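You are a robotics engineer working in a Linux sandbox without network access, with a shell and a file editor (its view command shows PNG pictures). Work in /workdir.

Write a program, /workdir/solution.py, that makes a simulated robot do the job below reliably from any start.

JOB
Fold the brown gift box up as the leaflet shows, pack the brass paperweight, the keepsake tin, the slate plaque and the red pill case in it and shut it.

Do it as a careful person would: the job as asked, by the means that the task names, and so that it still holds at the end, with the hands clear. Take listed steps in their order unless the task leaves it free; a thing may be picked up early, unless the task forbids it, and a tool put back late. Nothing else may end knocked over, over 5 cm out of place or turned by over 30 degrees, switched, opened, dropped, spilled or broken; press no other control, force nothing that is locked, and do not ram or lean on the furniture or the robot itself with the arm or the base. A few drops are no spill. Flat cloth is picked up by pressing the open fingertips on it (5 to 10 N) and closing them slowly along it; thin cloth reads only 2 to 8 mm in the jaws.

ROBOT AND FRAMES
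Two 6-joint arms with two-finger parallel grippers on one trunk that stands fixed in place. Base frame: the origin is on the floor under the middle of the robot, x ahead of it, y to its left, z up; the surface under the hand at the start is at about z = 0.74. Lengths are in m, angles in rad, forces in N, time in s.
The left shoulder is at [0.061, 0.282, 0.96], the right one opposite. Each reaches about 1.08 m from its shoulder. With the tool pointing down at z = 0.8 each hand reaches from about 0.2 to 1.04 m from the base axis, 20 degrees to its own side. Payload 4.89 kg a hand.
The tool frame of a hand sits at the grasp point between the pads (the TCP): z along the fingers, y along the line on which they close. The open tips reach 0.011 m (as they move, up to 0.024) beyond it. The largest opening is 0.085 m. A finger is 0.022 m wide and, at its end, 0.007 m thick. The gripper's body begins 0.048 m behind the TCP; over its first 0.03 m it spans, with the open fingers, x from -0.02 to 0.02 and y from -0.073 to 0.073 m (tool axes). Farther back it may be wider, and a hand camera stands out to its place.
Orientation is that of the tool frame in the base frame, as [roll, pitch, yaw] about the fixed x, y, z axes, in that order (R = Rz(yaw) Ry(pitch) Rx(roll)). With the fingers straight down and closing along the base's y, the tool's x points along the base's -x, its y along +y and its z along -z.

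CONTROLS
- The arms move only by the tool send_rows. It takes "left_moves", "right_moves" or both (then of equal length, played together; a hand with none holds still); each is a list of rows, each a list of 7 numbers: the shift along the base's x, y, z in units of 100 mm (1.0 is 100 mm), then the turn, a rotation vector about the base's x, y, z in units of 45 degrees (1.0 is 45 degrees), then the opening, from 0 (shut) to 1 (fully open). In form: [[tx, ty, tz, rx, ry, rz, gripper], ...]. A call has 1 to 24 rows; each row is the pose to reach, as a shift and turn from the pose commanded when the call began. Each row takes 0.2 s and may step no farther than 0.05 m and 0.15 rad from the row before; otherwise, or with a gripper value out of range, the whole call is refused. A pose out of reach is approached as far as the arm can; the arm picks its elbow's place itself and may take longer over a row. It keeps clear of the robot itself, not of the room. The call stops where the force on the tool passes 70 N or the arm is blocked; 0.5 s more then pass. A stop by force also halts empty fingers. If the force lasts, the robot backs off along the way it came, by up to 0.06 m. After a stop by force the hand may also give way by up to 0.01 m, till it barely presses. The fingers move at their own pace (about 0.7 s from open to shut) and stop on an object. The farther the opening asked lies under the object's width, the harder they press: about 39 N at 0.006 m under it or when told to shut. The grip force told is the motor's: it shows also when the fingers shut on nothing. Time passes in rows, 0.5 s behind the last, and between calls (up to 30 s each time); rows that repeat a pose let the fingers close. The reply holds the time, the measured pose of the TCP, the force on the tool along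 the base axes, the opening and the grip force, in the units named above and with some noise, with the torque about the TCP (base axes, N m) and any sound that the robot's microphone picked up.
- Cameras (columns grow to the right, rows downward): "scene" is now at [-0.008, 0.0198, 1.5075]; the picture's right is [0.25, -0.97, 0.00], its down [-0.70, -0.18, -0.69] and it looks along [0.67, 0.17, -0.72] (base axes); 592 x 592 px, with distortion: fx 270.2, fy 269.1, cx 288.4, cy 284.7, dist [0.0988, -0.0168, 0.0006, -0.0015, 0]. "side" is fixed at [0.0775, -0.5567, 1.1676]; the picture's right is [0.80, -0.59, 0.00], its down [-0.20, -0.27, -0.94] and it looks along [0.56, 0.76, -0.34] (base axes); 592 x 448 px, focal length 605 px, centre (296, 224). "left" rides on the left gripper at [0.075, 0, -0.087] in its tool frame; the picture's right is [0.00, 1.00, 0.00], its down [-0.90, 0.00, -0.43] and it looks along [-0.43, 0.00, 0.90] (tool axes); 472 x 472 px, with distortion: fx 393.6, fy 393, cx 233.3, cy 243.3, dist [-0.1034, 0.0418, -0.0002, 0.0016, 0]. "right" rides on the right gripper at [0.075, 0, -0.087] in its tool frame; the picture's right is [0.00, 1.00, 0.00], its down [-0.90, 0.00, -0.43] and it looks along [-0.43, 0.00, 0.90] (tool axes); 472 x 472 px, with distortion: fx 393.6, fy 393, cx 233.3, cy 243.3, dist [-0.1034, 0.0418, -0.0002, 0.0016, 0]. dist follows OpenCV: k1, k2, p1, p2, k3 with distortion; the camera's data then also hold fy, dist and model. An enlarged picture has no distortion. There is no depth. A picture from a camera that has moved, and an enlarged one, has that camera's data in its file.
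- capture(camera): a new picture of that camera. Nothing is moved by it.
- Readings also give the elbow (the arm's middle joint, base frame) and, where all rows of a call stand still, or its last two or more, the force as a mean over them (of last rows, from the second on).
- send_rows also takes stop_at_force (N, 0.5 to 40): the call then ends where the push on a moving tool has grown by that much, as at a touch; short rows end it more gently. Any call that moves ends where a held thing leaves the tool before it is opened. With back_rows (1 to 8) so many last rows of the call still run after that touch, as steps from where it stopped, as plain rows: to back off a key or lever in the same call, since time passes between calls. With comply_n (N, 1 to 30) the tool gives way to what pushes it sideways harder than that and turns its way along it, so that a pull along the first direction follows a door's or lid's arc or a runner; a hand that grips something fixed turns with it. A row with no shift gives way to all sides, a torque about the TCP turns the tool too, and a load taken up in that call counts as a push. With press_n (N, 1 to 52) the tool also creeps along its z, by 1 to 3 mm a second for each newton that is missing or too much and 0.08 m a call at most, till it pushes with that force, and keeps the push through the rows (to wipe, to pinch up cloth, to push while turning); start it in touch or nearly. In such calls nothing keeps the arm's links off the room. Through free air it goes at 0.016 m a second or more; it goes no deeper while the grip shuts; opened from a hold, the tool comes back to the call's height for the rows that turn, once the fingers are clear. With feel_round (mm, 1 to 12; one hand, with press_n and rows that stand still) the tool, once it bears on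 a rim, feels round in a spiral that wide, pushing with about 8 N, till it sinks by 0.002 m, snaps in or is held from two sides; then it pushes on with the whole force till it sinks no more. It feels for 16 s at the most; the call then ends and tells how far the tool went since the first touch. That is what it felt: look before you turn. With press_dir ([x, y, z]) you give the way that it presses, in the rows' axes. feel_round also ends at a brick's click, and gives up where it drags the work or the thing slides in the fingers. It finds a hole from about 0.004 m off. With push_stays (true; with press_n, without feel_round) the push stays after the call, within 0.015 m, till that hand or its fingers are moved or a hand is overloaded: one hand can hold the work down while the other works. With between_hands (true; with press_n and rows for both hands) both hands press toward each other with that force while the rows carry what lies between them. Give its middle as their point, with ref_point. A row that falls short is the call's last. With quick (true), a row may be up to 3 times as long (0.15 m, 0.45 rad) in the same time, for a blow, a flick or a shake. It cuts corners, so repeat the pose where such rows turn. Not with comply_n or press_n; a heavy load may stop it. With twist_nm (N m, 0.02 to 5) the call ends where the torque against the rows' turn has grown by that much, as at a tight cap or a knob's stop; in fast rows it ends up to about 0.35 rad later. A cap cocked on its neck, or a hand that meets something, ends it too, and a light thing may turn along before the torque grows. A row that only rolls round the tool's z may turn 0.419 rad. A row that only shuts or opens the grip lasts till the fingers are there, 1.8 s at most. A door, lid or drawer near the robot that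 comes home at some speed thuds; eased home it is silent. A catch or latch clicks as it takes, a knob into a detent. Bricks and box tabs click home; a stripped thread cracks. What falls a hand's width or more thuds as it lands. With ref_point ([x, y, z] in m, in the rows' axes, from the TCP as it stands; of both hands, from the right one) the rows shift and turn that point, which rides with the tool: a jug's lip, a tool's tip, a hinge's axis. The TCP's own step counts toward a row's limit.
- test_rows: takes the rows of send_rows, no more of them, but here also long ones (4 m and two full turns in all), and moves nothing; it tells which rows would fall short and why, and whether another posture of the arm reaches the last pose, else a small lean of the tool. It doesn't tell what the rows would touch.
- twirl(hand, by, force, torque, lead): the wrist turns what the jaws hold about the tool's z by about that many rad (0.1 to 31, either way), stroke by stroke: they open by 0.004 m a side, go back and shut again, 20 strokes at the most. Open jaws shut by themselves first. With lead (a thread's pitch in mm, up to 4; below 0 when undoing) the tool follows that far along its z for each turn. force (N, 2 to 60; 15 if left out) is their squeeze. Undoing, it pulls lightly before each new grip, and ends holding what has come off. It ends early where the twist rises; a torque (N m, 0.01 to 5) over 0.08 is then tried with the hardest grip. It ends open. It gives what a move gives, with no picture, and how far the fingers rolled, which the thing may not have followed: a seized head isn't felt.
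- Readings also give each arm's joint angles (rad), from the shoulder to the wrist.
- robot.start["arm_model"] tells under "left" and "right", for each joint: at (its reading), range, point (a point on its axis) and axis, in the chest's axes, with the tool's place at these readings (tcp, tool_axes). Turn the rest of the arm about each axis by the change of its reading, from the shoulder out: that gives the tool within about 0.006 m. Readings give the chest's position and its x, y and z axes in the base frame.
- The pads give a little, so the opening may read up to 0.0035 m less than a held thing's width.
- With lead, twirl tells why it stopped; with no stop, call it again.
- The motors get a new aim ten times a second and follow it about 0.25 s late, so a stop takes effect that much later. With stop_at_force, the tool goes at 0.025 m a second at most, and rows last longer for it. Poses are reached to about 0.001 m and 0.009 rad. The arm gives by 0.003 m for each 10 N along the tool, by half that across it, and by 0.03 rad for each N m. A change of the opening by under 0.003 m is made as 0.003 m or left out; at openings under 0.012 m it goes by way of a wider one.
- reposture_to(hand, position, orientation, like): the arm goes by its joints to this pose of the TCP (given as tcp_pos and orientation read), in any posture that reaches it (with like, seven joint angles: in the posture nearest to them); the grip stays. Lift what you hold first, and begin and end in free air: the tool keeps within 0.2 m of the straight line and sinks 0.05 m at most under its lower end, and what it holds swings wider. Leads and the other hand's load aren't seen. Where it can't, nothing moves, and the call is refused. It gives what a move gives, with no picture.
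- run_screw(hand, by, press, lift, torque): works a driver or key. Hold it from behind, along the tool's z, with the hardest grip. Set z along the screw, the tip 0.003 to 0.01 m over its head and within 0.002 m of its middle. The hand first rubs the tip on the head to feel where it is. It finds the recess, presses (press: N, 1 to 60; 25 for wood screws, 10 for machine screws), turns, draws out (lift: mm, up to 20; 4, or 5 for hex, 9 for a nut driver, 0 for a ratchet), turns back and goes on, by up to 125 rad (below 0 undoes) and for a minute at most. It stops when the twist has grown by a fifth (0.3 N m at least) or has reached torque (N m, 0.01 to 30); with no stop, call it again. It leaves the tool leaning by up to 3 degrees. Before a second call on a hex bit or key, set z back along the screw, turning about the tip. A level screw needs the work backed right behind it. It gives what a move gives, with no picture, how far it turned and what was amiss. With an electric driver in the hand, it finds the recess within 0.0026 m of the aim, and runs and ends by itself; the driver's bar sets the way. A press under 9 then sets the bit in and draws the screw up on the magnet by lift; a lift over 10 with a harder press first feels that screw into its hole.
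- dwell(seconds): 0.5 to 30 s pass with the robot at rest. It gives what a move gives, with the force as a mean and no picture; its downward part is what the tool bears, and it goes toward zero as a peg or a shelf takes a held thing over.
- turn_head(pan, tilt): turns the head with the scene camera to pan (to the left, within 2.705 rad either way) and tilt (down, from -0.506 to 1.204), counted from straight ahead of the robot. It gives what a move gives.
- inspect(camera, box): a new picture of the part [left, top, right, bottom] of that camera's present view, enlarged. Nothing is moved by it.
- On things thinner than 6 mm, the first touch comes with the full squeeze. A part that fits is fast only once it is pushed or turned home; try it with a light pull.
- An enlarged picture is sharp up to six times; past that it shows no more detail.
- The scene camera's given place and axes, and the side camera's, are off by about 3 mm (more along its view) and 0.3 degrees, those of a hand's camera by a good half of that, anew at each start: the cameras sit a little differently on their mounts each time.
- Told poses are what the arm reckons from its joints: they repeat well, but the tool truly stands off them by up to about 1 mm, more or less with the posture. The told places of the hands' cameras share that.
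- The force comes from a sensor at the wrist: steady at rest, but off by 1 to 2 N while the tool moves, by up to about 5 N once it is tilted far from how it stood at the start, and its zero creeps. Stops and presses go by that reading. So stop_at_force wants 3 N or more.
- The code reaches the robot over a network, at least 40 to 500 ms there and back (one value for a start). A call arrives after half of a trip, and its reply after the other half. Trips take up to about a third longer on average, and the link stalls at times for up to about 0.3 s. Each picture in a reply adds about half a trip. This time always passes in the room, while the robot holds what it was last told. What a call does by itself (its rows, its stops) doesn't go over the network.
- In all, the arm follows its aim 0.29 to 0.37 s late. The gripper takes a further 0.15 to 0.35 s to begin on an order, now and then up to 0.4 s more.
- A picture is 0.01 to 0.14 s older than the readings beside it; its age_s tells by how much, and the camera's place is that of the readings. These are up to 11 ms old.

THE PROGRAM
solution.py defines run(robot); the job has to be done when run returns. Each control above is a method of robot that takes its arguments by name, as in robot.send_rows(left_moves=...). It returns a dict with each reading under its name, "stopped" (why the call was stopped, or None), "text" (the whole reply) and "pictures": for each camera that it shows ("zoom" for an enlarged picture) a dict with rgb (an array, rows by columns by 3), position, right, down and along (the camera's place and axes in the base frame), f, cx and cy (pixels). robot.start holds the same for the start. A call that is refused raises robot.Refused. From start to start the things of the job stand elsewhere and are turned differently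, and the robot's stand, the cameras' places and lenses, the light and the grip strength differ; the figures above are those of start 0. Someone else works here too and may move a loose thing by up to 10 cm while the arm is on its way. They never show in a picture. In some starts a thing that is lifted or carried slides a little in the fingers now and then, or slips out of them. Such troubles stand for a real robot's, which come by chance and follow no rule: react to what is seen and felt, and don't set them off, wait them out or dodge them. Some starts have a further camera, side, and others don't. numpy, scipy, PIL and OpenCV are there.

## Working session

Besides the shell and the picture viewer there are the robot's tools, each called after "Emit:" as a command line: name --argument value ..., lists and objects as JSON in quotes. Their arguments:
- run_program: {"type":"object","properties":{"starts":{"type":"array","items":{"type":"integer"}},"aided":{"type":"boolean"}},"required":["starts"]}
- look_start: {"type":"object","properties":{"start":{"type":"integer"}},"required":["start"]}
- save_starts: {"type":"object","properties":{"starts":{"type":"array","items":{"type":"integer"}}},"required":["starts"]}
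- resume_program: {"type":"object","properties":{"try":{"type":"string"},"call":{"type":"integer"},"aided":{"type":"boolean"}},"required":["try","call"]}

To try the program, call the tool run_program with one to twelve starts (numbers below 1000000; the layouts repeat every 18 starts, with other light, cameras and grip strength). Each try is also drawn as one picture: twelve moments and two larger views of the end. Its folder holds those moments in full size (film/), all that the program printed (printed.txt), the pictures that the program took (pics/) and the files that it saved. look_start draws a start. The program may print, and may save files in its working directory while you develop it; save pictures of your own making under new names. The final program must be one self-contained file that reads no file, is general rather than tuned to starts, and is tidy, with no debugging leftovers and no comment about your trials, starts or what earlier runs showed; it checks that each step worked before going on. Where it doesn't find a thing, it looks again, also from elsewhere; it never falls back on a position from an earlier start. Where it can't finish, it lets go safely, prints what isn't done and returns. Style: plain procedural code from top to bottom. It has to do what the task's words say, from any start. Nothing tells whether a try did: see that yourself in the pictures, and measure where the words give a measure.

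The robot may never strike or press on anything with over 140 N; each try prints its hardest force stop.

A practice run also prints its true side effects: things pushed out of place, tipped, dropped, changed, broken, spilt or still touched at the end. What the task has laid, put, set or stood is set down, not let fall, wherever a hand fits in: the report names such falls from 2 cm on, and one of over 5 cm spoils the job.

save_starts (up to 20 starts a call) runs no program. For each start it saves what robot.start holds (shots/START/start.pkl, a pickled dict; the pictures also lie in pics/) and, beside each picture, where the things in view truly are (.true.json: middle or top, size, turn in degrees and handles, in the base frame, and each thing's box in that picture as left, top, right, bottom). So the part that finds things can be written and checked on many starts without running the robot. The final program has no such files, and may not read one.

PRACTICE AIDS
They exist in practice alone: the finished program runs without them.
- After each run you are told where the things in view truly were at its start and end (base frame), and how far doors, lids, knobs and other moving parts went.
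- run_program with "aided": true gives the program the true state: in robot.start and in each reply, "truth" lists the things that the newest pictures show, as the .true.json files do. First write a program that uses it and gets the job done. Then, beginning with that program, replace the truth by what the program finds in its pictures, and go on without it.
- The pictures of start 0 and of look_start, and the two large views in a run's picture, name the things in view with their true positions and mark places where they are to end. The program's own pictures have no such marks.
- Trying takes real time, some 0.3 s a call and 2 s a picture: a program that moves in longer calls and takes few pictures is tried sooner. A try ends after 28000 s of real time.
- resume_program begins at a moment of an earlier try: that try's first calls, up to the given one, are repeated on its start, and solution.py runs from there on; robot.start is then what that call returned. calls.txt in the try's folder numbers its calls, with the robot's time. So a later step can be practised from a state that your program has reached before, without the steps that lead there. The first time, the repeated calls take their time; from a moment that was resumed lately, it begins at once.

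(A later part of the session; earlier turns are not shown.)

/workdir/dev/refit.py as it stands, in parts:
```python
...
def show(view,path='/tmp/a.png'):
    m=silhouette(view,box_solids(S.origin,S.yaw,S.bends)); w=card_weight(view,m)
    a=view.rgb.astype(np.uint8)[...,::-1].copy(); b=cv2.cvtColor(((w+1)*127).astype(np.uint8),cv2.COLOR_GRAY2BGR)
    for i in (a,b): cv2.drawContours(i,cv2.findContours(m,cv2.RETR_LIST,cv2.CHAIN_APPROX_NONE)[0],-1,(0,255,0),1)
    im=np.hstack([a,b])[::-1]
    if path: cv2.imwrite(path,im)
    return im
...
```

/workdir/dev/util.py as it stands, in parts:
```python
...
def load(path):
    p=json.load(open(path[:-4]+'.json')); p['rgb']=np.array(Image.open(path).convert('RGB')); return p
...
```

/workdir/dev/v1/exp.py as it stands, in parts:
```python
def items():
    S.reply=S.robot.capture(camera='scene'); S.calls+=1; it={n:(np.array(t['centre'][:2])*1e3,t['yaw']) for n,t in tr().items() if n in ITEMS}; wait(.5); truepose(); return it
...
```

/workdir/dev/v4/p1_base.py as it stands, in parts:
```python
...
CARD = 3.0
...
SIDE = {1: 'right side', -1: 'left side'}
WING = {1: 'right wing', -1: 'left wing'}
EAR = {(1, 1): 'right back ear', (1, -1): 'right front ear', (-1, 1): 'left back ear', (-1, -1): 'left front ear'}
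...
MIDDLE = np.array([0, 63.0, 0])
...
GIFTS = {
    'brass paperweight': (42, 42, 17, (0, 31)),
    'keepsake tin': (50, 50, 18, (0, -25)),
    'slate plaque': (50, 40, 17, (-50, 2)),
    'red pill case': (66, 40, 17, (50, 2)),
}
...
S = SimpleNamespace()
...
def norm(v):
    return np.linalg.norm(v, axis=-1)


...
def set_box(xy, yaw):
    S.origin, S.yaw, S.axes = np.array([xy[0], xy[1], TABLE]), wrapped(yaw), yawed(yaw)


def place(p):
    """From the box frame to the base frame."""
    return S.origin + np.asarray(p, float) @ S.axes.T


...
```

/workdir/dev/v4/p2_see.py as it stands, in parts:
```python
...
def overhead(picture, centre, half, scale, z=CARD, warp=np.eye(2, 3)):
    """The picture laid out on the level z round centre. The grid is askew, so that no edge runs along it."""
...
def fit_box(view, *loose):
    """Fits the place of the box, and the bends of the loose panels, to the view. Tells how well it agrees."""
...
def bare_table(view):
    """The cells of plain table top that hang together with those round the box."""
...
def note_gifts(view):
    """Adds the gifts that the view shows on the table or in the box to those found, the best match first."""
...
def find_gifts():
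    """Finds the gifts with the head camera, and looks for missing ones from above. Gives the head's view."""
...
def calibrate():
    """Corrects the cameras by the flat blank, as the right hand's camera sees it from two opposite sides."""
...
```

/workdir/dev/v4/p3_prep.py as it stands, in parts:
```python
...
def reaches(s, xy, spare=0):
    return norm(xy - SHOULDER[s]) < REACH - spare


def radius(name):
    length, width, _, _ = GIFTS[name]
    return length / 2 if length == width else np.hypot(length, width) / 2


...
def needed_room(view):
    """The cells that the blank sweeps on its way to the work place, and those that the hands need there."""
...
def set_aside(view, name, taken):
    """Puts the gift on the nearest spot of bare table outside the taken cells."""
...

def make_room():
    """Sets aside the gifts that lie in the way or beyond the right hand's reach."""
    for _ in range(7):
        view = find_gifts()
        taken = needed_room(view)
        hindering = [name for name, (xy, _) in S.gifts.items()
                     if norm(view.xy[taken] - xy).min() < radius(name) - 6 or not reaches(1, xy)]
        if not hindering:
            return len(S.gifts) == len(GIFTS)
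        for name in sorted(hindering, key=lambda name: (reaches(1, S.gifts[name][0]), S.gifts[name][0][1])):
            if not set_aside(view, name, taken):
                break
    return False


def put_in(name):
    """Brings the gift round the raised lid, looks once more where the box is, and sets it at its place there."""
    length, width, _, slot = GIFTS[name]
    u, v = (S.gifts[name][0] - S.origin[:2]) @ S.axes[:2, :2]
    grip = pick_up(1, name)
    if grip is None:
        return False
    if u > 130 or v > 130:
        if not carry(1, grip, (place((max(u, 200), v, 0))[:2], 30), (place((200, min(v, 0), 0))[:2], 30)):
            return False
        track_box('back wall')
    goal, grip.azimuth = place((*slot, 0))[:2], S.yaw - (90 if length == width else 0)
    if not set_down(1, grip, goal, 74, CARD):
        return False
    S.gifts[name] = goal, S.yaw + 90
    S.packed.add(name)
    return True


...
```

View /workdir/runs/052_start124/film.png

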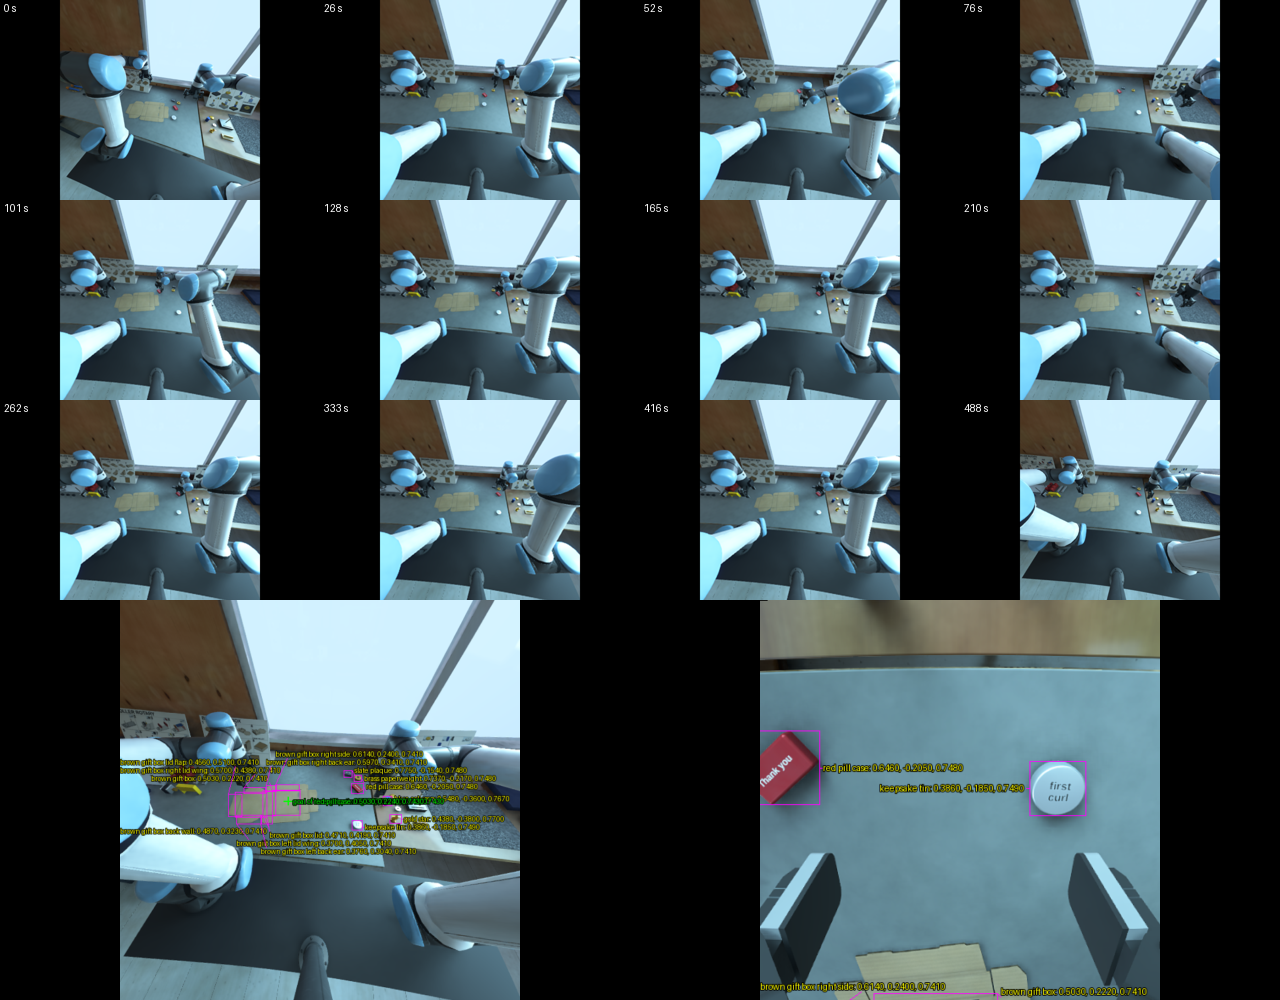

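View /workdir/runs/052_start128/film.png

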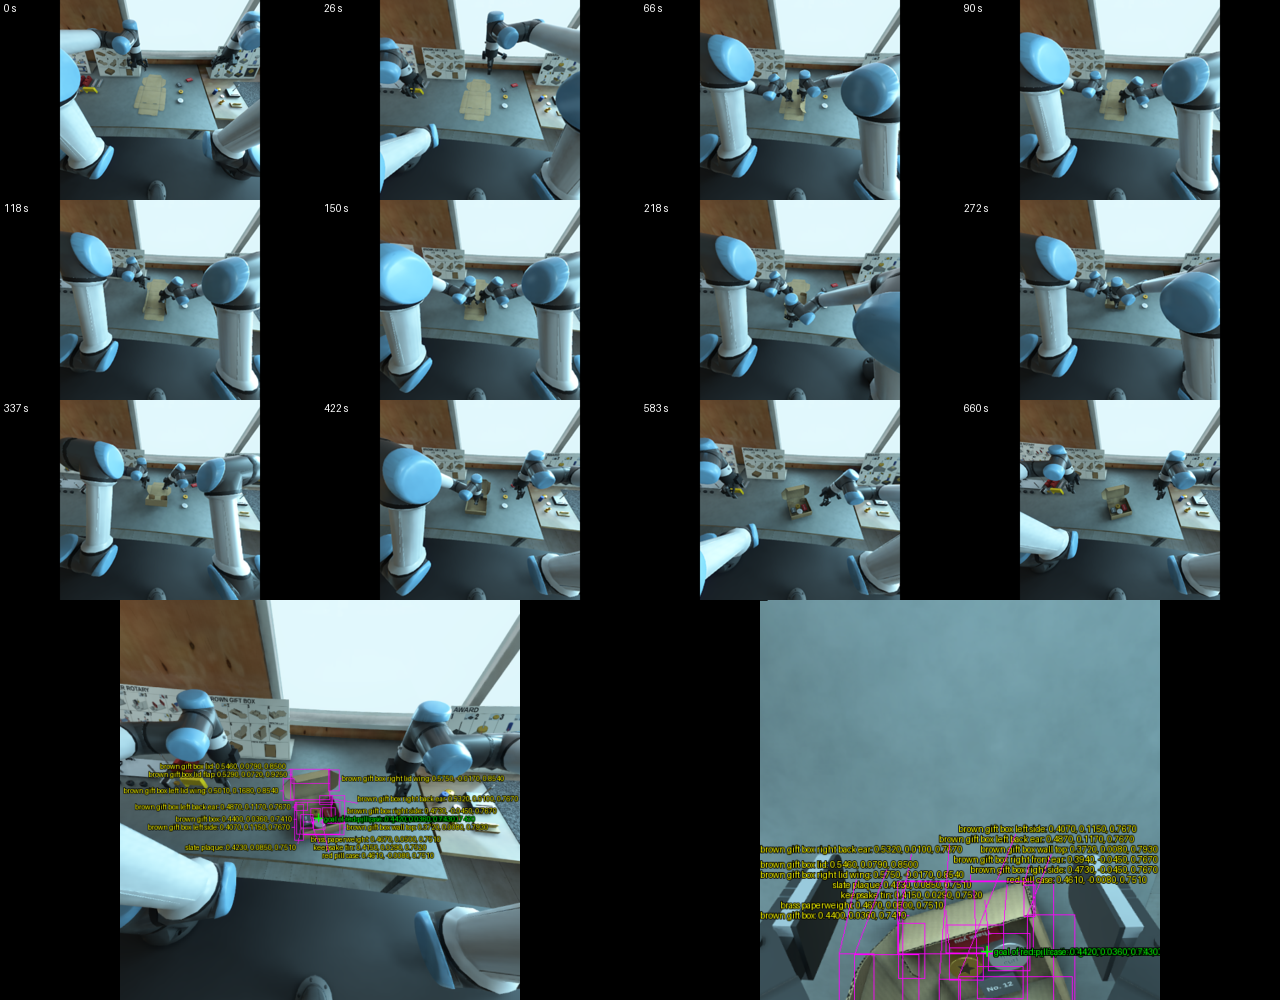

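```bash
cd /workdir; ls runs/052_start124/pics | grep png | tr '\n' ' '; echo; ls runs/052_start128/pics | grep png | tr '\n' ' '; cat dev/refit.py; cat dev/dbg2.py; cat dev/zooms.py
```

```text
000_left.png 000_right.png 000_scene.png 000_side.png 003_scene.png 004_zoom.png 006_zoom.png 009_right.png 020_right.png 030_zoom.png 033_right.png 044_right.png 056_zoom.png 059_right.png 070_right.png 082_zoom.png 084_right.png 095_right.png 106_zoom.png 109_right.png 119_zoom.png 122_right.png 132_zoom.png 134_right.png 145_zoom.png 147_right.png 157_zoom.png 160_right.png 170_zoom.png 172_right.png 182_zoom.png 184_right.png 194_zoom.png 197_right.png 206_zoom.png 209_right.png 218_zoom.png 221_right.png 230_zoom.png 233_right.png 242_zoom.png 245_right.png 254_zoom.png 256_right.png 266_zoom.png 268_right.png 278_zoom.png 280_right.png 290_zoom.png 292_right.png 302_zoom.png 304_right.png 
000_left.png 000_right.png 000_scene.png 000_side.png 003_scene.png 004_zoom.png 006_zoom.png 011_zoom.png 014_zoom.png 016_zoom.png 019_right.png 022_right.png 026_zoom.png 030_zoom.png 045_zoom.png 052_zoom.png 073_zoom.png 074_zoom.png 090_left.png 098_zoom.png 112_right.png 114_zoom.png 128_zoom.png 129_zoom.png 138_zoom.png 139_zoom.png 166_zoom.png 168_zoom.png 172_zoom.png 182_zoom.png 183_zoom.png 200_zoom.png 206_zoom.png 218_zoom.png 219_zoom.png 234_right.png 236_zoom.png 242_zoom.png 244_zoom.png 245_zoom.png 247_right.png 256_zoom.png 257_zoom.png 259_right.png 267_zoom.png 268_zoom.png 270_right.png 276_zoom.png 282_right.png 287_zoom.png 294_right.png 299_zoom.png 306_right.png 311_zoom.png 317_zoom.png 318_zoom.png 335_right.png 352_right.png 364_right.png import sys,glob,json; sys.path.insert(0,'/workdir/dev')
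import util
for f in sorted(glob.glob('/workdir/dev/p[0-9]_*.py')): exec(compile(open(f).read(),f,'exec'))
np.set_printoptions(suppress=True,precision=1,linewidth=200)
def pic_of(run,call):
    cs=[int(l.split()[0]) for l in open('/workdir/runs/%s/calls.txt'%run) if l.split()[-1] in('capture','inspect')]
    fs=sorted((x for x in glob.glob('/workdir/runs/%s/pics/*.png'%run) if '/000_' not in x),key=lambda x:int(x.split('/')[-1].split('_')[0]))
    f=fs[cs.index(call)-len(cs)]; p=util.load(f)
    for k in ('position','right','down','along'): p[k]=np.array(p[k])
    return p,f
def fits(run): return [json.loads(l) for l in open('/workdir/runs/%s/fits.txt'%run)]
def setup(run,ft,half=310):
    p,f=pic_of(run,ft['call']); set_box(ft['before'][:2],ft['before'][2]); S.bends=dict(ft['bends']); S.warp=np.array(ft['warp'])
    return overhead(p,place(MIDDLE),half,1.0,CARD,S.warp if 'zoom' in f else np.eye(2,3))
def show(view,path='/tmp/a.png'):
    m=silhouette(view,box_solids(S.origin,S.yaw,S.bends)); w=card_weight(view,m)
    a=view.rgb.astype(np.uint8)[...,::-1].copy(); b=cv2.cvtColor(((w+1)*127).astype(np.uint8),cv2.COLOR_GRAY2BGR)
    for i in (a,b): cv2.drawContours(i,cv2.findContours(m,cv2.RETR_LIST,cv2.CHAIN_APPROX_NONE)[0],-1,(0,255,0),1)
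    im=np.hstack([a,b])[::-1]
    if path: cv2.imwrite(path,im)
    return im
if __name__=='__main__':
  import time
  for run in sys.argv[1:]:
    for ft in fits(run):
        if ft['loose']:
            v=setup(run,ft); t=time.time()
            for n in ft['loose']: S.bends[n]=0
            a=fit_box(v,*ft['loose'])
            print(run,ft['call'],'%.2f'%a,S.origin[:2]-ft['true'][:2] if ft['true'] else '',[(n,round(S.bends[n]),ft['now'].get(n)) for n in ft['loose']],'%.1fs'%(time.time()-t))

# ================= debug layer (not part of the final program)
import sys, json, pickle, base64, time
np.set_printoptions(suppress=True,precision=1,linewidth=200)
SHORT={'front wall':'F','wall top':'T','inner wall':'I','back wall':'B','right side':'RS','left side':'LS','right front ear':'rf','left front ear':'lf','right back ear':'rb','left back ear':'lb','lid':'L','lid flap':'FL','right lid wing':'rw','left lid wing':'lw'}
MINE={'lid flap':'flap','right lid wing':'right wing','left lid wing':'left wing'}
D=SimpleNamespace(calls=0,A={},T={},fresh={},off=False,quiet=False)
def log(*a):
    s=' '.join(map(str,a))
    if D.off: print(s)
    else: open('log.txt','a').write(s+'\n')
def true_box():
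    T=D.fresh; a=[]; b=[]
    if 'box' not in T: return None
    G=dict(RS=(86.5,0),LS=(-86.5,0),F=(0,-76.5),B=(0,76.5)) if T['box']['tilt']<=3 else dict(B=(0,76.5),L=(0,128.3),FL=(0,270),rw=(82,199),lw=(-82,199))
    for k,n in SHORT.items():
        if k in T and n in G: a.append(G[n]); b.append(np.array(T[k]['pivot'][:2])*1e3)
    if T['box']['tilt']<=3: a.append([0,0]); b.append(np.array(T['box']['centre'][:2])*1e3)
    if not a: return None
    a=np.array(a); b=np.array(b); am=a.mean(0); bm=b.mean(0); H=(a-am).T@(b-bm)
    yaw=np.degrees(np.arctan2(H[0,1]-H[1,0],H[0,0]+H[1,1])) if len(a)>3 else T['box']['yaw']
    return bm-yawed(yaw)[:2,:2]@am,yaw
def caller():
    f=sys._getframe(2); names=[]
    while f and len(names)<1:
        if f.f_code.co_name not in ('move','wait','<lambda>','call','head_view','hand_view','<dictcomp>','<listcomp>','track_box','work','both'): names.append('%s:%d'%(f.f_code.co_name,f.f_lineno-f.f_code.co_firstlineno))
        f=f.f_back
    return names[0]
def save_state():
    if D.off: return
    st={k:v for k,v in vars(S).items() if k not in ('robot','reply','picture')}
    if 'lens' in st: st['lens']={k:(np.zeros(v.shape[:2]+(0,)) if k=='rgb' else v) for k,v in st['lens'].items() if k!='truth'}
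    pickle.dump((D.calls,st),open('state.pkl','ab'))
class Spy:
    def __init__(s,r): s.r=r; s.start=r.start; s.Refused=r.Refused
    def __getattr__(s,name):
        def call(**k):
            save_state(); r=getattr(s.r,name)(**k); D.calls+=1
            if r.get('truth') is not None:
                D.fresh={x['name'].replace('brown gift box ','').replace('brown gift box','box'):x for x in r['truth']}; D.T.update(D.fresh)
            if name in ('send_rows','dwell'):
                ch=[]
                for key,n in SHORT.items():
                    if key in D.fresh and abs(D.fresh[key]['now']-D.A.get(n,0))>1.9: D.A[n]=D.fresh[key]['now']; ch.append('%s=%.0f'%(n,D.A[n]))
                tb=true_box()
                if tb is not None and (not hasattr(D,'tb') or norm(tb[0]-D.tb[0])>1.6 or abs(wrapped(tb[1]-D.tb[1]))>1): D.tb=tb; ch.append('@%.0f,%.0f,%.0f'%(*tb[0],tb[1]))
                tl=D.fresh.get('box',{}).get('tilt',0)
                if 'box' in D.fresh and abs(tl-D.A.get('tilt',0))>2.5: D.A['tilt']=tl; ch.append('tilt%d'%tl)
                if caller()[:4] in ('pick','carr','lock','crea'): ch.append('g%.0f/%.0f'%(r['left_opening']*1e3,r['right_opening']*1e3))
                ax=getattr(S,'axes',np.eye(3)); f=[h[0].upper()+'%.0f,%.0f,%.0f'%tuple(ax.T@r[h+'_ft_force']) for h in ('left','right') if norm(r[h+'_ft_force'])>2.5]
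                snd=[l.strip() for l in r['text'].split('\n') if l.startswith('heard') or 'out of reach' in l or 'would meet' in l]
                st=['!!'+str(r['stopped'])[:90]] if r['stopped'] else []
                log('#%d t%.0f %s'%(D.calls,r['clock'],caller()),*ch,*f,*[x[:160] for x in snd],*st,s.r.contacts() if D.off else '')
            return r
        return call
_fit_box=fit_box
def fit_box(view,*loose,**k):
    before=(*S.origin[:2],S.yaw); t=time.process_time(); a=_fit_box(view,*loose,**k); tb=true_box()
    e='err %s %.1f'%(S.axes[:2,:2].T@(S.origin[:2]-tb[0]),wrapped(S.yaw-tb[1])) if tb else ''
    inv={MINE.get(k,k):k for k in SHORT}; inv['floor']='back wall'
    log('  fit#%d %.1f,%.1f,%.1f moved %s a=%.2f'%(D.calls,*S.origin[:2],S.yaw,np.array([*S.origin[:2],S.yaw])-before,a),e,*['%s=%.0f(%s)'%(SHORT[inv[n]],S.bends[n],D.fresh.get(inv[n],{}).get('now')) for n in loose])
    if not D.off: open('fits.txt','a').write(json.dumps(dict(call=D.calls,before=before,loose=loose,bends=S.bends,warp=S.warp.tolist(),true=tb and [*tb[0],tb[1]],now={MINE.get(k,k):D.fresh[k]['now'] for k in SHORT if k in D.fresh}))+'\n')
    return a
_begin=begin
def begin(robot):
    _begin(Spy(robot))
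    if RESUME:
        D.calls,st=pickle.loads(base64.b64decode(RESUME)); vars(S).update(st)
_attempt=attempt
def attempt(step,*a):
    log('== %s %s #%d'%(step.__name__,a or '',D.calls))
    def w(*a):
        try: r=step(*a)
        except Exception as e: log('  EXC',repr(e)[:150]); raise
        if not r: log('  FAILED')
        return r
    w.__name__=step.__name__
    return _attempt(w,*a)
_match=match_gift
def match_gift(view,name,*a):
    m,xy,yaw=_match(view,name,*a); t=D.fresh.get(name)
    log('  gift#%d %s %.2f'%(D.calls,name.split()[-1],m),xy is not None and xy.round(),*(['err',xy-np.array(t['centre'][:2])*1e3,wrapped(yaw-t['yaw'],180)*(GIFTS[name][0]>GIFTS[name][1]),'z%d'%(t['centre'][2]*1e3-740)] if t and xy is not None else []))
    return m,xy,yaw
import cv2,numpy as np,glob,sys
fs=sorted(glob.glob('/workdir/runs/%s*/pics/*zoom.png'%sys.argv[1]),key=lambda f:int(f.split('/')[-1].split('_')[0]))
n=int(sys.argv[2]) if len(sys.argv)>2 else 4; fs=fs[-n:]
w=500 if n<=4 else 400
ims=[cv2.resize(cv2.imread(f),(w,int(w*.757)),interpolation=cv2.INTER_AREA) for f in fs]; c=2 if n<=4 else 3
ims+=[ims[0]*0]*(-len(ims)%c)
cv2.imwrite('/tmp/a.png',np.vstack([np.hstack(ims[i:i+c]) for i in range(0,len(ims),c)]))
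```

```bash
cd /workdir; python3 - <<'E'
import cv2,numpy as np
def m(run,names,out,w=400,c=4):
    ims=[]
    for n in names:
        im=cv2.resize(cv2.imread(f'runs/{run}/pics/{n}.png'),(w,w),interpolation=cv2.INTER_AREA); cv2.putText(im,n,(5,20),0,.6,(0,255,255),2); ims.append(im)
    ims+=[ims[0]*0]*(-len(ims)%c)
    cv2.imwrite(out,np.vstack([np.hstack(ims[i:i+c]) for i in range(0,len(ims),c)]))
m('052_start124',['106_zoom','109_right','119_zoom','122_right','170_zoom','172_right','302_zoom','304_right'],'/tmp/a.png')
m('052_start128',['206_zoom','219_zoom','236_zoom','245_zoom','268_zoom','311_zoom','318_zoom','335_right','352_right','364_right','234_right','247_right'],'/tmp/b.png')
E
```

```text
(no output)
```

View /tmp/a.png

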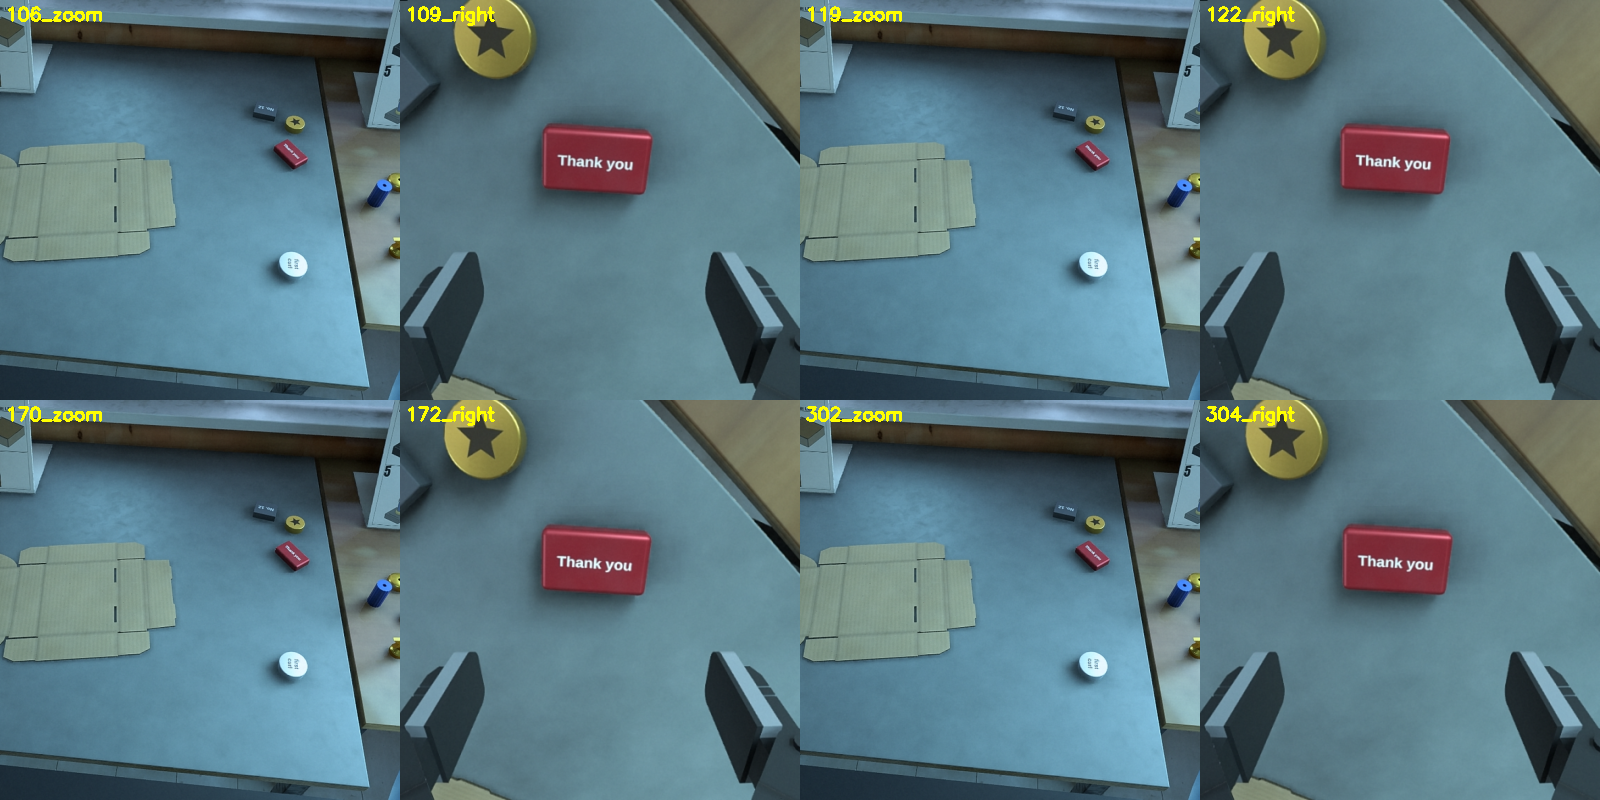

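View /tmp/b.png

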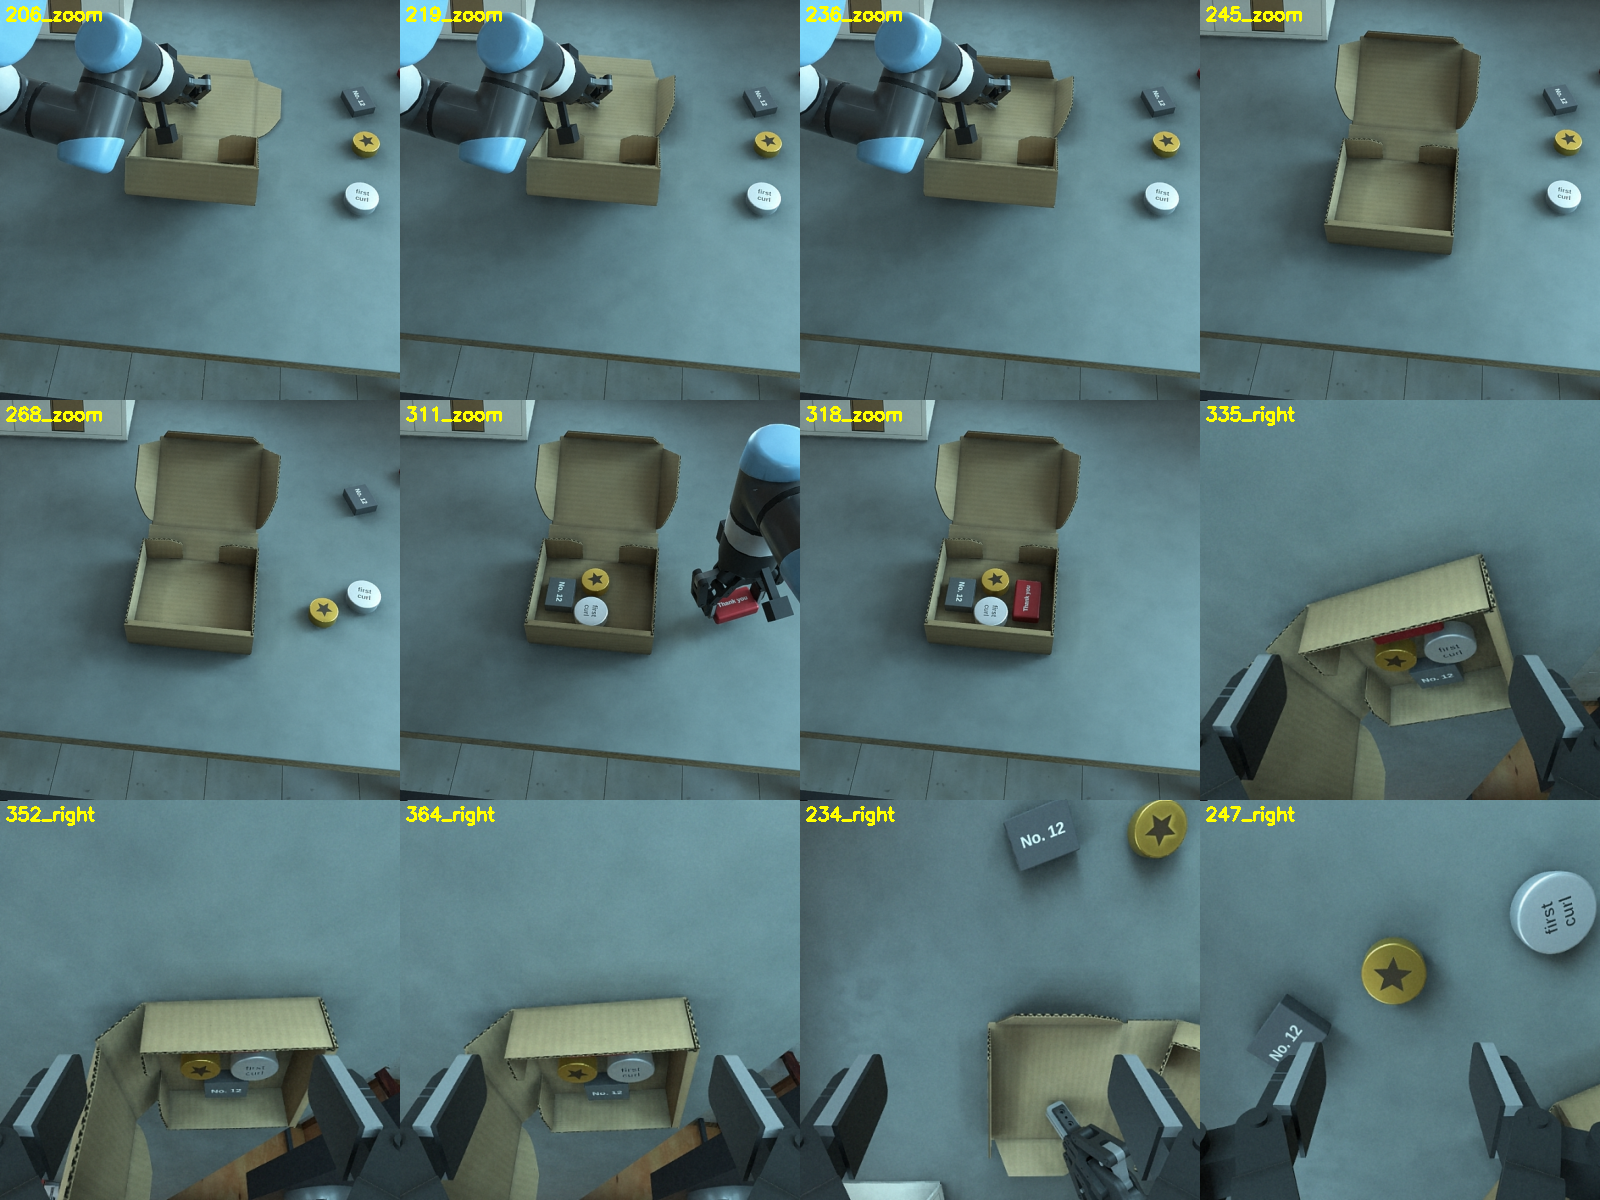

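```bash
cd /workdir; cat > /tmp/o124.py <<'E'
import sys; sys.argv=['x']
exec(open('/workdir/dev/refit.py').read().split("if __name__")[0])
def L(run,n):
    p=util.load(f'/workdir/runs/{run}/pics/{n}.png')
    for k in ('position','right','down','along'): p[k]=np.array(p[k])
    return p
run='052_start124'
S.warp=np.eye(2,3); S.bends={}; set_box((503,222),9)
print(fit_box(overhead(L(run,'004_zoom'),place(MIDDLE),310,1.0)),S.origin,S.yaw)
S.table=None
for n in ('006_zoom','106_zoom','302_zoom'):
    view=overhead(L(run,n),np.array([620.,0]),420,1.6,17)
    if S.table is None:
        outline = cv2.convexHull(view.xy[bare_table(view)].astype(np.float32))[:, 0]
        S.table = np.column_stack([outline, np.full(len(outline), view.z)])
    S.gifts={}; note_gifts(view); taken=needed_room(view)
    for name,(xy,yaw) in S.gifts.items(): print(n,name,xy,yaw,norm(view.xy[taken]-xy).min()-radius(name))
E
python3 /tmp/o124.py
cat > /tmp/o128.py <<'E'
exec(open('/tmp/o124.py').read().split("run='052")[0])
run='052_start128'
S.warp=np.eye(2,3); S.bends={}; set_box((534,82),-95); S.hand_error={}
print(fit_box(overhead(L(run,'011_zoom'),place(MIDDLE),310,1.0)),S.origin,S.yaw)
pics=iter(['019_right','022_right'])
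def stand_back(*a): pass
def move(*a,**k): return True
def park(*a): pass
def head_view(c,half,scale=1.0,z=CARD):
    S.picture=L(run,cur); return overhead(S.picture,c,half,scale,z,S.warp)
def hand_view(s,c,half,scale=1.0,z=CARD): return overhead(L(run,next(pics)),c,half,scale,z)
cur='016_zoom'; print(calibrate(),S.origin,S.yaw,S.warp)
S.bends={'front wall': 90, 'wall top': 90, 'inner wall': 90, SIDE[1]: 88, SIDE[-1]: 88, **{e:85 for e in EAR.values()},'floor':30,'flap':0}
set_box((470,60),-90)
for cur,loose in (('182_zoom',['floor']),('183_zoom',['floor']),('200_zoom',['left wing']),('206_zoom',['floor']),('218_zoom',['right wing']),('219_zoom',['floor'])):
    a=fit_box(head_view(place(MIDDLE),310),*loose); print(cur,'%.2f'%a,S.origin,S.yaw,[(n,round(S.bends[n],1)) for n in loose])
S.bends.update({'flap':90,'back wall':S.bends['floor'],'floor':0})
for cur,loose in (('242_zoom',['back wall','floor']),('245_zoom',['back wall']),('268_zoom',['back wall']),('311_zoom',['back wall']),('318_zoom',['back wall'])):
    a=fit_box(head_view(place(MIDDLE),310),*loose); print(cur,'%.2f'%a,S.origin,S.yaw,[(n,round(S.bends[n],1)) for n in loose])
v=head_view(place(MIDDLE),310); ims=[show(v,None)]
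S.bends.update({'back wall': 90, 'lid': 70, WING[1]: 88, WING[-1]: 88})
for n in ('335_right','352_right','364_right'):
    pics=iter([n]); v=hand_view(1, place((-80, 0, 0)), 330); a=fit_box(v,'lid','back wall'); print(n,'%.2f'%a,S.origin,S.yaw,S.bends['lid'],S.bends['back wall']); ims.append(cv2.resize(show(v,None),ims[0].shape[1::-1]))
    if S.bends['lid']<65: S.bends.update({'back wall': 90, 'lid': 70})
cv2.imwrite('/tmp/a.png',cv2.resize(np.vstack([np.hstack(ims[:2]),np.hstack(ims[2:])]),None,fx=.7,fy=.7))
E
python3 /tmp/o128.py
```

```text
0.8749774 [497.8 229.8 740. ] 9.5625
006_zoom keepsake tin [467.1 -22.5] 0 -25.0
006_zoom brass paperweight [699.1 -53.6] 0 -21.0
006_zoom red pill case [608.3 -24.5] 42 -38.58756276314948
006_zoom slate plaque [728.8  19. ] 78 -32.01562118716424
106_zoom brass paperweight [ 731.7 -209.3] 0 70.648022346366
106_zoom keepsake tin [ 381.6 -180.8] 0 -0.10984130223353361
106_zoom red pill case [ 643.5 -194.4] 42 -7.810948264475368
106_zoom slate plaque [ 769.2 -146. ] 78 -3.6635489524932865
302_zoom brass paperweight [ 731.7 -209.3] 0 70.648022346366
302_zoom keepsake tin [ 381.2 -179.3] 0 -1.21429000429044
302_zoom red pill case [ 639.3 -197.4] 42 -6.5875627631495135
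302_zoom slate plaque [ 769.2 -146. ] 78 -3.6635489524932865
0.90774333 [518.2  72.  740. ] -90.125
True [521.9  71.5 740. ] -90.40625 [[ 1.  -0.  -1.7]
 [ 0.   1.  -1. ]]
182_zoom 0.89 [470.8  61.5 740. ] -90.5625 [('floor', np.float64(34.8))]
183_zoom 0.89 [470.2  61.5 740. ] -90.5625 [('floor', np.float64(34.8))]
200_zoom 0.88 [470.8  61.8 740. ] -90.65625 [('left wing', np.float64(51.8))]
206_zoom 0.79 [470.   62.5 740. ] -90.65625 [('floor', np.float64(34.8))]
218_zoom 0.79 [470.  63. 740.] -90.46875 [('right wing', np.float64(52.5))]
219_zoom 0.79 [469.8  63.  740. ] -90.28125 [('floor', np.float64(34.8))]
242_zoom 0.91 [465.8  65.  740. ] -91.40625 [('back wall', np.float64(33.5)), ('floor', np.float64(0.0))]
245_zoom 0.91 [466.2  65.  740. ] -91.40625 [('back wall', np.float64(33.8))]
268_zoom 0.90 [466.8  65.  740. ] -91.40625 [('back wall', np.float64(33.8))]
311_zoom 0.90 [466.5  65.  740. ] -91.40625 [('back wall', np.float64(33.8))]
318_zoom 0.90 [466.2  65.  740. ] -91.40625 [('back wall', np.float64(33.8))]
335_right 0.13 [473.2  34.  740. ] -81.0 23.5 88.0
352_right 0.40 [452.   34.2 740. ] -74.34375 99.75 0.0
364_right 0.30 [448.8  36.2 740. ] -78.46875 105.0 0.0
```

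View /tmp/a.png

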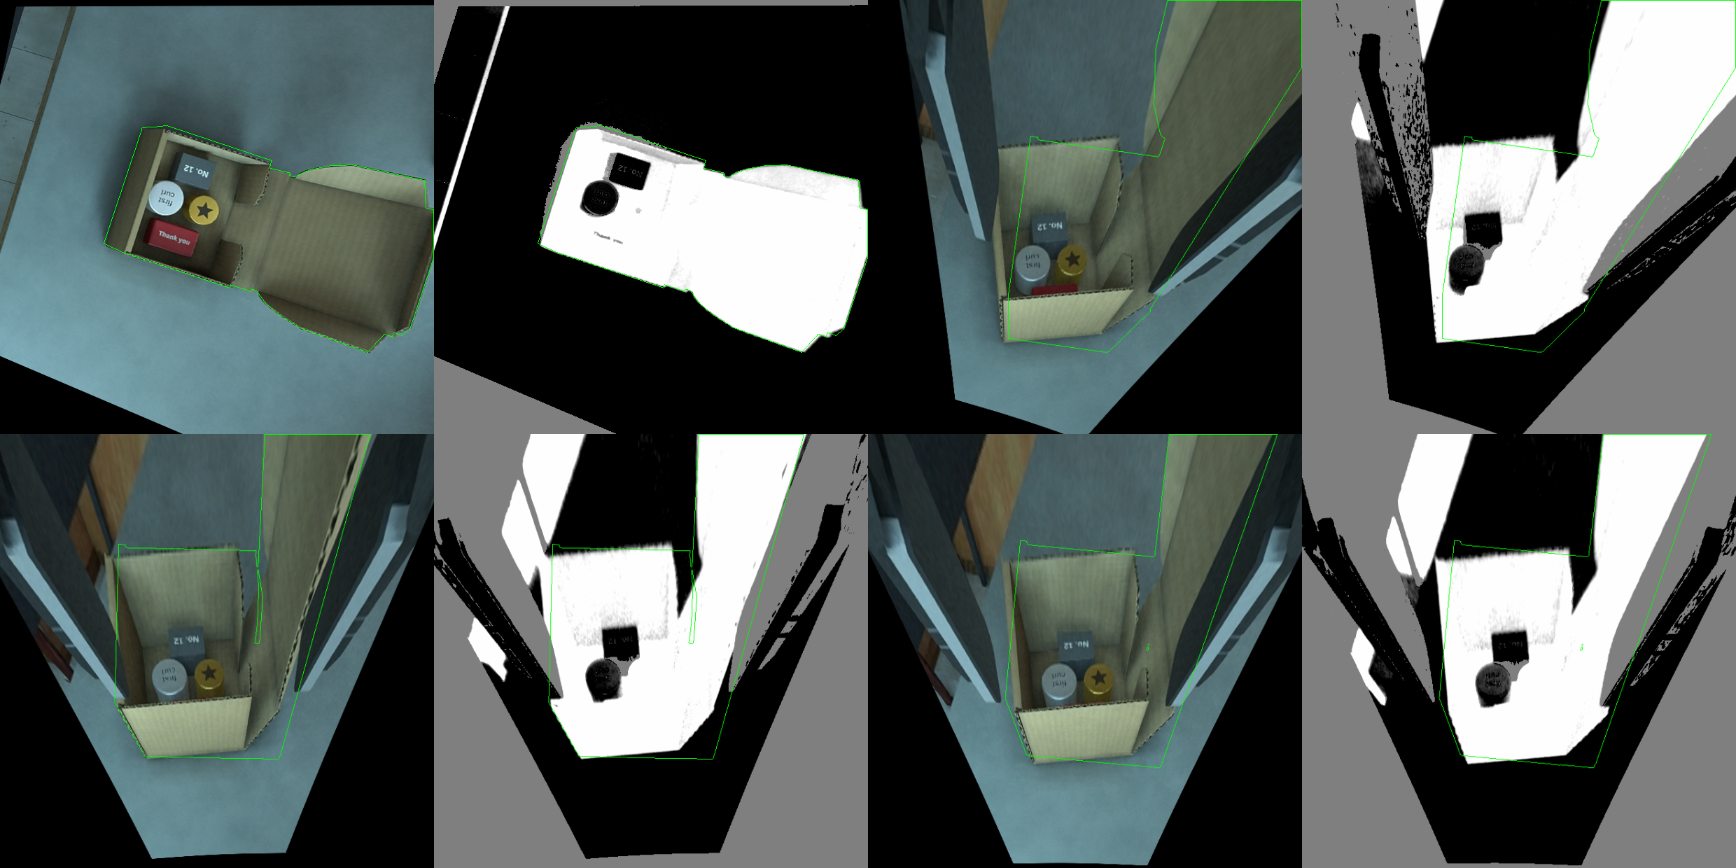

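```bash
cd /workdir; python3 - <<'E'
p='dev/p3_prep.py'
s=open(p).read()
old=s[s.index('def make_room():'):s.index('def put_in(name):')]
new='''def make_room():
    """Sets aside the gifts that lie in the way or beyond the right hand's reach."""
    placed = {}
    for _ in range(7):
        view = find_gifts()
        for name in placed.keys() & S.gifts.keys():
            if norm(placed[name][0] - S.gifts[name][0]) < 20:
                S.gifts[name] = placed[name]
        taken = needed_room(view)
        hindering = [name for name, (xy, _) in S.gifts.items()
                     if norm(view.xy[taken] - xy).min() < radius(name) - 6 or not reaches(1, xy)]
        if not hindering:
            return len(S.gifts) == len(GIFTS)
        for name in sorted(hindering, key=lambda name: (reaches(1, S.gifts[name][0]), S.gifts[name][0][1])):
            if not set_aside(view, name, taken):
                break
            placed[name] = S.gifts[name]
    return False


'''
open(p,'w').write(s.replace(old,new))
E
for r in runs/04[245]_*/log.txt; do echo $r; sed -n '/== shut/,$p' $r | grep -v "let_go\|park\|dwell" | cut -c1-150 | head -8; done | head -120
```

```text
runs/042_start22/log.txt
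== shut  #315
#316 t655 guide_lid:4 
#317 t656 guide_lid:5 B=30 rw=95 lw=92 L-5,-2,0 R5,1,-0 
#318 t658 guide_lid:7 rb=90 lb=90 L=18 @461,59,-90 L-4,0,1 R3,1,1 
#319 t660 guide_lid:8 L=65 L-3,-0,2 R2,1,1 
#320 t663 guide_lid:10 rw=87 lw=88 @462,56,-89 
#321 t664 guide_lid:11 L=69 R-1,1,3 
#322 t665 guide_lid:12 R0,1,2 
runs/042_start23/log.txt
== shut  #331
#332 t683 guide_lid:4 
#333 t685 guide_lid:5 B=44 rw=92 lw=92 L-5,-1,-1 R6,-1,-1 
#334 t687 guide_lid:7 rb=90 lb=90 L=22 rw=94 @461,61,-90 L-4,1,-0 R5,-0,-0 
#335 t689 guide_lid:8 L=70 L-3,0,0 R5,-2,-0 
#336 t691 guide_lid:10 rw=87 lw=88 @462,57,-89 
#337 t692 guide_lid:11 
#338 t694 guide_lid:12 
runs/042_start24/log.txt
== shut  #292
#293 t560 guide_lid:4 R3,-0,-1 
#294 t562 guide_lid:5 B=44 rw=91 lw=92 L-4,0,-0 R10,0,-1 
#295 t563 guide_lid:7 rb=90 lb=90 L=24 rw=94 @459,60,-90 L-3,1,0 R8,-1,1 
#296 t566 guide_lid:8 L=74 L-3,1,1 R7,-1,-1 
#297 t568 guide_lid:10 rw=88 lw=88 @459,57,-90 
#298 t568 guide_lid:11 
#299 t570 guide_lid:12 
runs/042_start25/log.txt
== shut  #295
#296 t578 guide_lid:4 L2,2,-0 
#297 t580 guide_lid:5 B=42 rw=93 lw=92 L-4,3,-1 R5,-1,-0 
#298 t582 guide_lid:7 rb=90 lb=90 L=22 @461,59,-91 L-2,2,-0 R3,1,0 
#299 t584 guide_lid:8 L=70 rw=96 L-2,2,1 R3,-0,0 
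#300 t586 guide_lid:10 rw=88 lw=88 @461,57,-90 L2,2,-1 
#301 t587 guide_lid:11 
#302 t588 guide_lid:12 L2,2,-0 
runs/042_start26/log.txt
== shut  #300
#301 t660 guide_lid:4 
#302 t661 guide_lid:5 B=44 rw=89 lw=90 L-5,-1,-1 R7,-2,0 
#303 t663 guide_lid:7 rb=90 lb=90 L=23 rw=96 @459,63,-90 L-3,-0,1 R6,0,1 
#304 t666 guide_lid:8 L=72 rw=98 L-2,-2,2 R5,-1,1 
#305 t668 guide_lid:10 rw=87 lw=88 @460,61,-90 
#306 t669 guide_lid:11 
#307 t671 guide_lid:12 
runs/042_start28/log.txt
== shut  #281
#282 t547 guide_lid:4 
#283 t549 guide_lid:5 B=44 rw=94 lw=92 L-5,1,-1 R7,-1,-2 
#284 t551 guide_lid:7 rb=90 lb=90 L=22 rw=96 @462,61,-90 L-4,2,-1 R6,-0,-1 
#285 t553 guide_lid:8 L=70 L-4,2,0 R5,-2,-1 
#286 t555 guide_lid:10 rw=88 lw=88 @462,58,-90 
#287 t556 guide_lid:11 
#288 t558 guide_lid:12 
runs/042_start30/log.txt
== shut  #296
#297 t606 guide_lid:4 
#298 t608 guide_lid:5 B=45 rw=92 lw=96 L-4,0,0 R5,-1,1 
#299 t610 guide_lid:7 rb=90 lb=90 L=22 rw=94 @459,59,-90 L-2,1,1 R4,1,1 
#300 t612 guide_lid:8 L=69 L-2,-0,2 R3,-1,2 
#301 t614 guide_lid:10 rw=88 lw=88 @460,54,-89 L3,-0,1 
#302 t615 guide_lid:11 L3,-0,1 R-0,-0,3 
#303 t616 guide_lid:12 L2,-0,2 R1,-0,3 
runs/042_start32/log.txt
== shut  #279
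#280 t584 guide_lid:4 L2,2,1 
#281 t586 guide_lid:5 B=44 rw=91 lw=93 L-5,3,-0 R6,-0,-0 
#282 t588 guide_lid:7 rb=90 lb=90 L=25 rw=95 @460,60,-90 L-3,3,0 R6,1,-1 
#283 t590 guide_lid:8 L=74 L-2,1,2 R5,0,-0 
#284 t592 guide_lid:10 rw=88 lw=88 @460,57,-90 L3,2,0 
#285 t593 guide_lid:11 L2,2,0 
#286 t595 guide_lid:12 L3,1,0 
runs/042_start36/log.txt
== shut  #297
#298 t619 guide_lid:4 
#299 t620 guide_lid:5 B=44 rw=90 lw=92 L-6,-0,-1 R7,-2,-1 
#300 t622 guide_lid:7 rb=90 lb=90 L=23 rw=92 @462,61,-90 L-4,0,-0 R6,0,-0 
#301 t625 guide_lid:8 L=74 lw=96 L-4,-1,0 R5,-2,0 
#302 t627 guide_lid:10 rw=88 lw=88 @462,56,-90 
#303 t628 guide_lid:11 
#304 t630 guide_lid:12 
runs/042_start51/log.txt
== shut  #295
#296 t604 guide_lid:4 
#297 t605 guide_lid:5 B=44 rw=92 lw=93 L-6,0,-0 R6,1,-0 
#298 t607 guide_lid:7 rb=90 lb=90 L=22 @462,61,-90 L-5,-0,0 R5,1,0 
#299 t609 guide_lid:8 L=70 rw=95 L-5,-1,0 R4,1,0 
#300 t611 guide_lid:10 rw=88 lw=88 @462,57,-90 
#301 t612 guide_lid:11 
#302 t614 guide_lid:12 
runs/044_start24/log.txt
== shut  #295
#296 t558 guide_lid:4 R3,-1,-0 
#297 t560 guide_lid:5 B=40 rw=92 lw=93 L-2,2,-1 R5,0,-0 
#298 t561 guide_lid:7 B=90 rb=90 lb=90 L=12 @465,60,-90 R5,-0,-1 
#299 t564 guide_lid:8 B=30 rb=87 lb=85 L=-1 rw=52 lw=52 R2,-1,-1 
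#300 t566 guide_lid:10 
#301 t567 guide_lid:12 
#302 t569 tuck_flap:2 
runs/045_start21/log.txt
== shut  #313
#314 t663 guide_lid:4 
#315 t665 guide_lid:5 B=46 rw=93 lw=91 L-6,0,-1 R5,1,1 
#316 t667 guide_lid:7 rb=90 lb=90 L=23 lw=93 @460,62,-91 L-5,1,-1 R4,1,2 
#317 t669 guide_lid:8 L=65 lw=95 L-4,-1,0 R2,0,3 
#318 t671 guide_lid:10 rw=88 lw=88 @460,58,-90 
#319 t673 guide_lid:12 
#320 t675 tuck_flap:2 FL=113 
runs/045_start27/log.txt
== shut  #304
#305 t642 guide_lid:4 
#306 t644 guide_lid:5 B=44 rw=92 lw=92 L-6,2,-1 R7,-0,-1 
#307 t646 guide_lid:7 rb=90 lb=90 L=24 rw=94 @462,61,-90 L-5,2,-1 R6,1,-1 
#308 t648 guide_lid:8 L=68 L-4,2,0 R6,-1,0 
#309 t651 guide_lid:10 rw=87 lw=87 @462,58,-90 
#310 t653 guide_lid:12 
#311 t655 tuck_flap:2 FL=109 @464,58,-91 
runs/045_start31/log.txt
== shut  #310
#311 t698 guide_lid:4 L-2,2,0 
```

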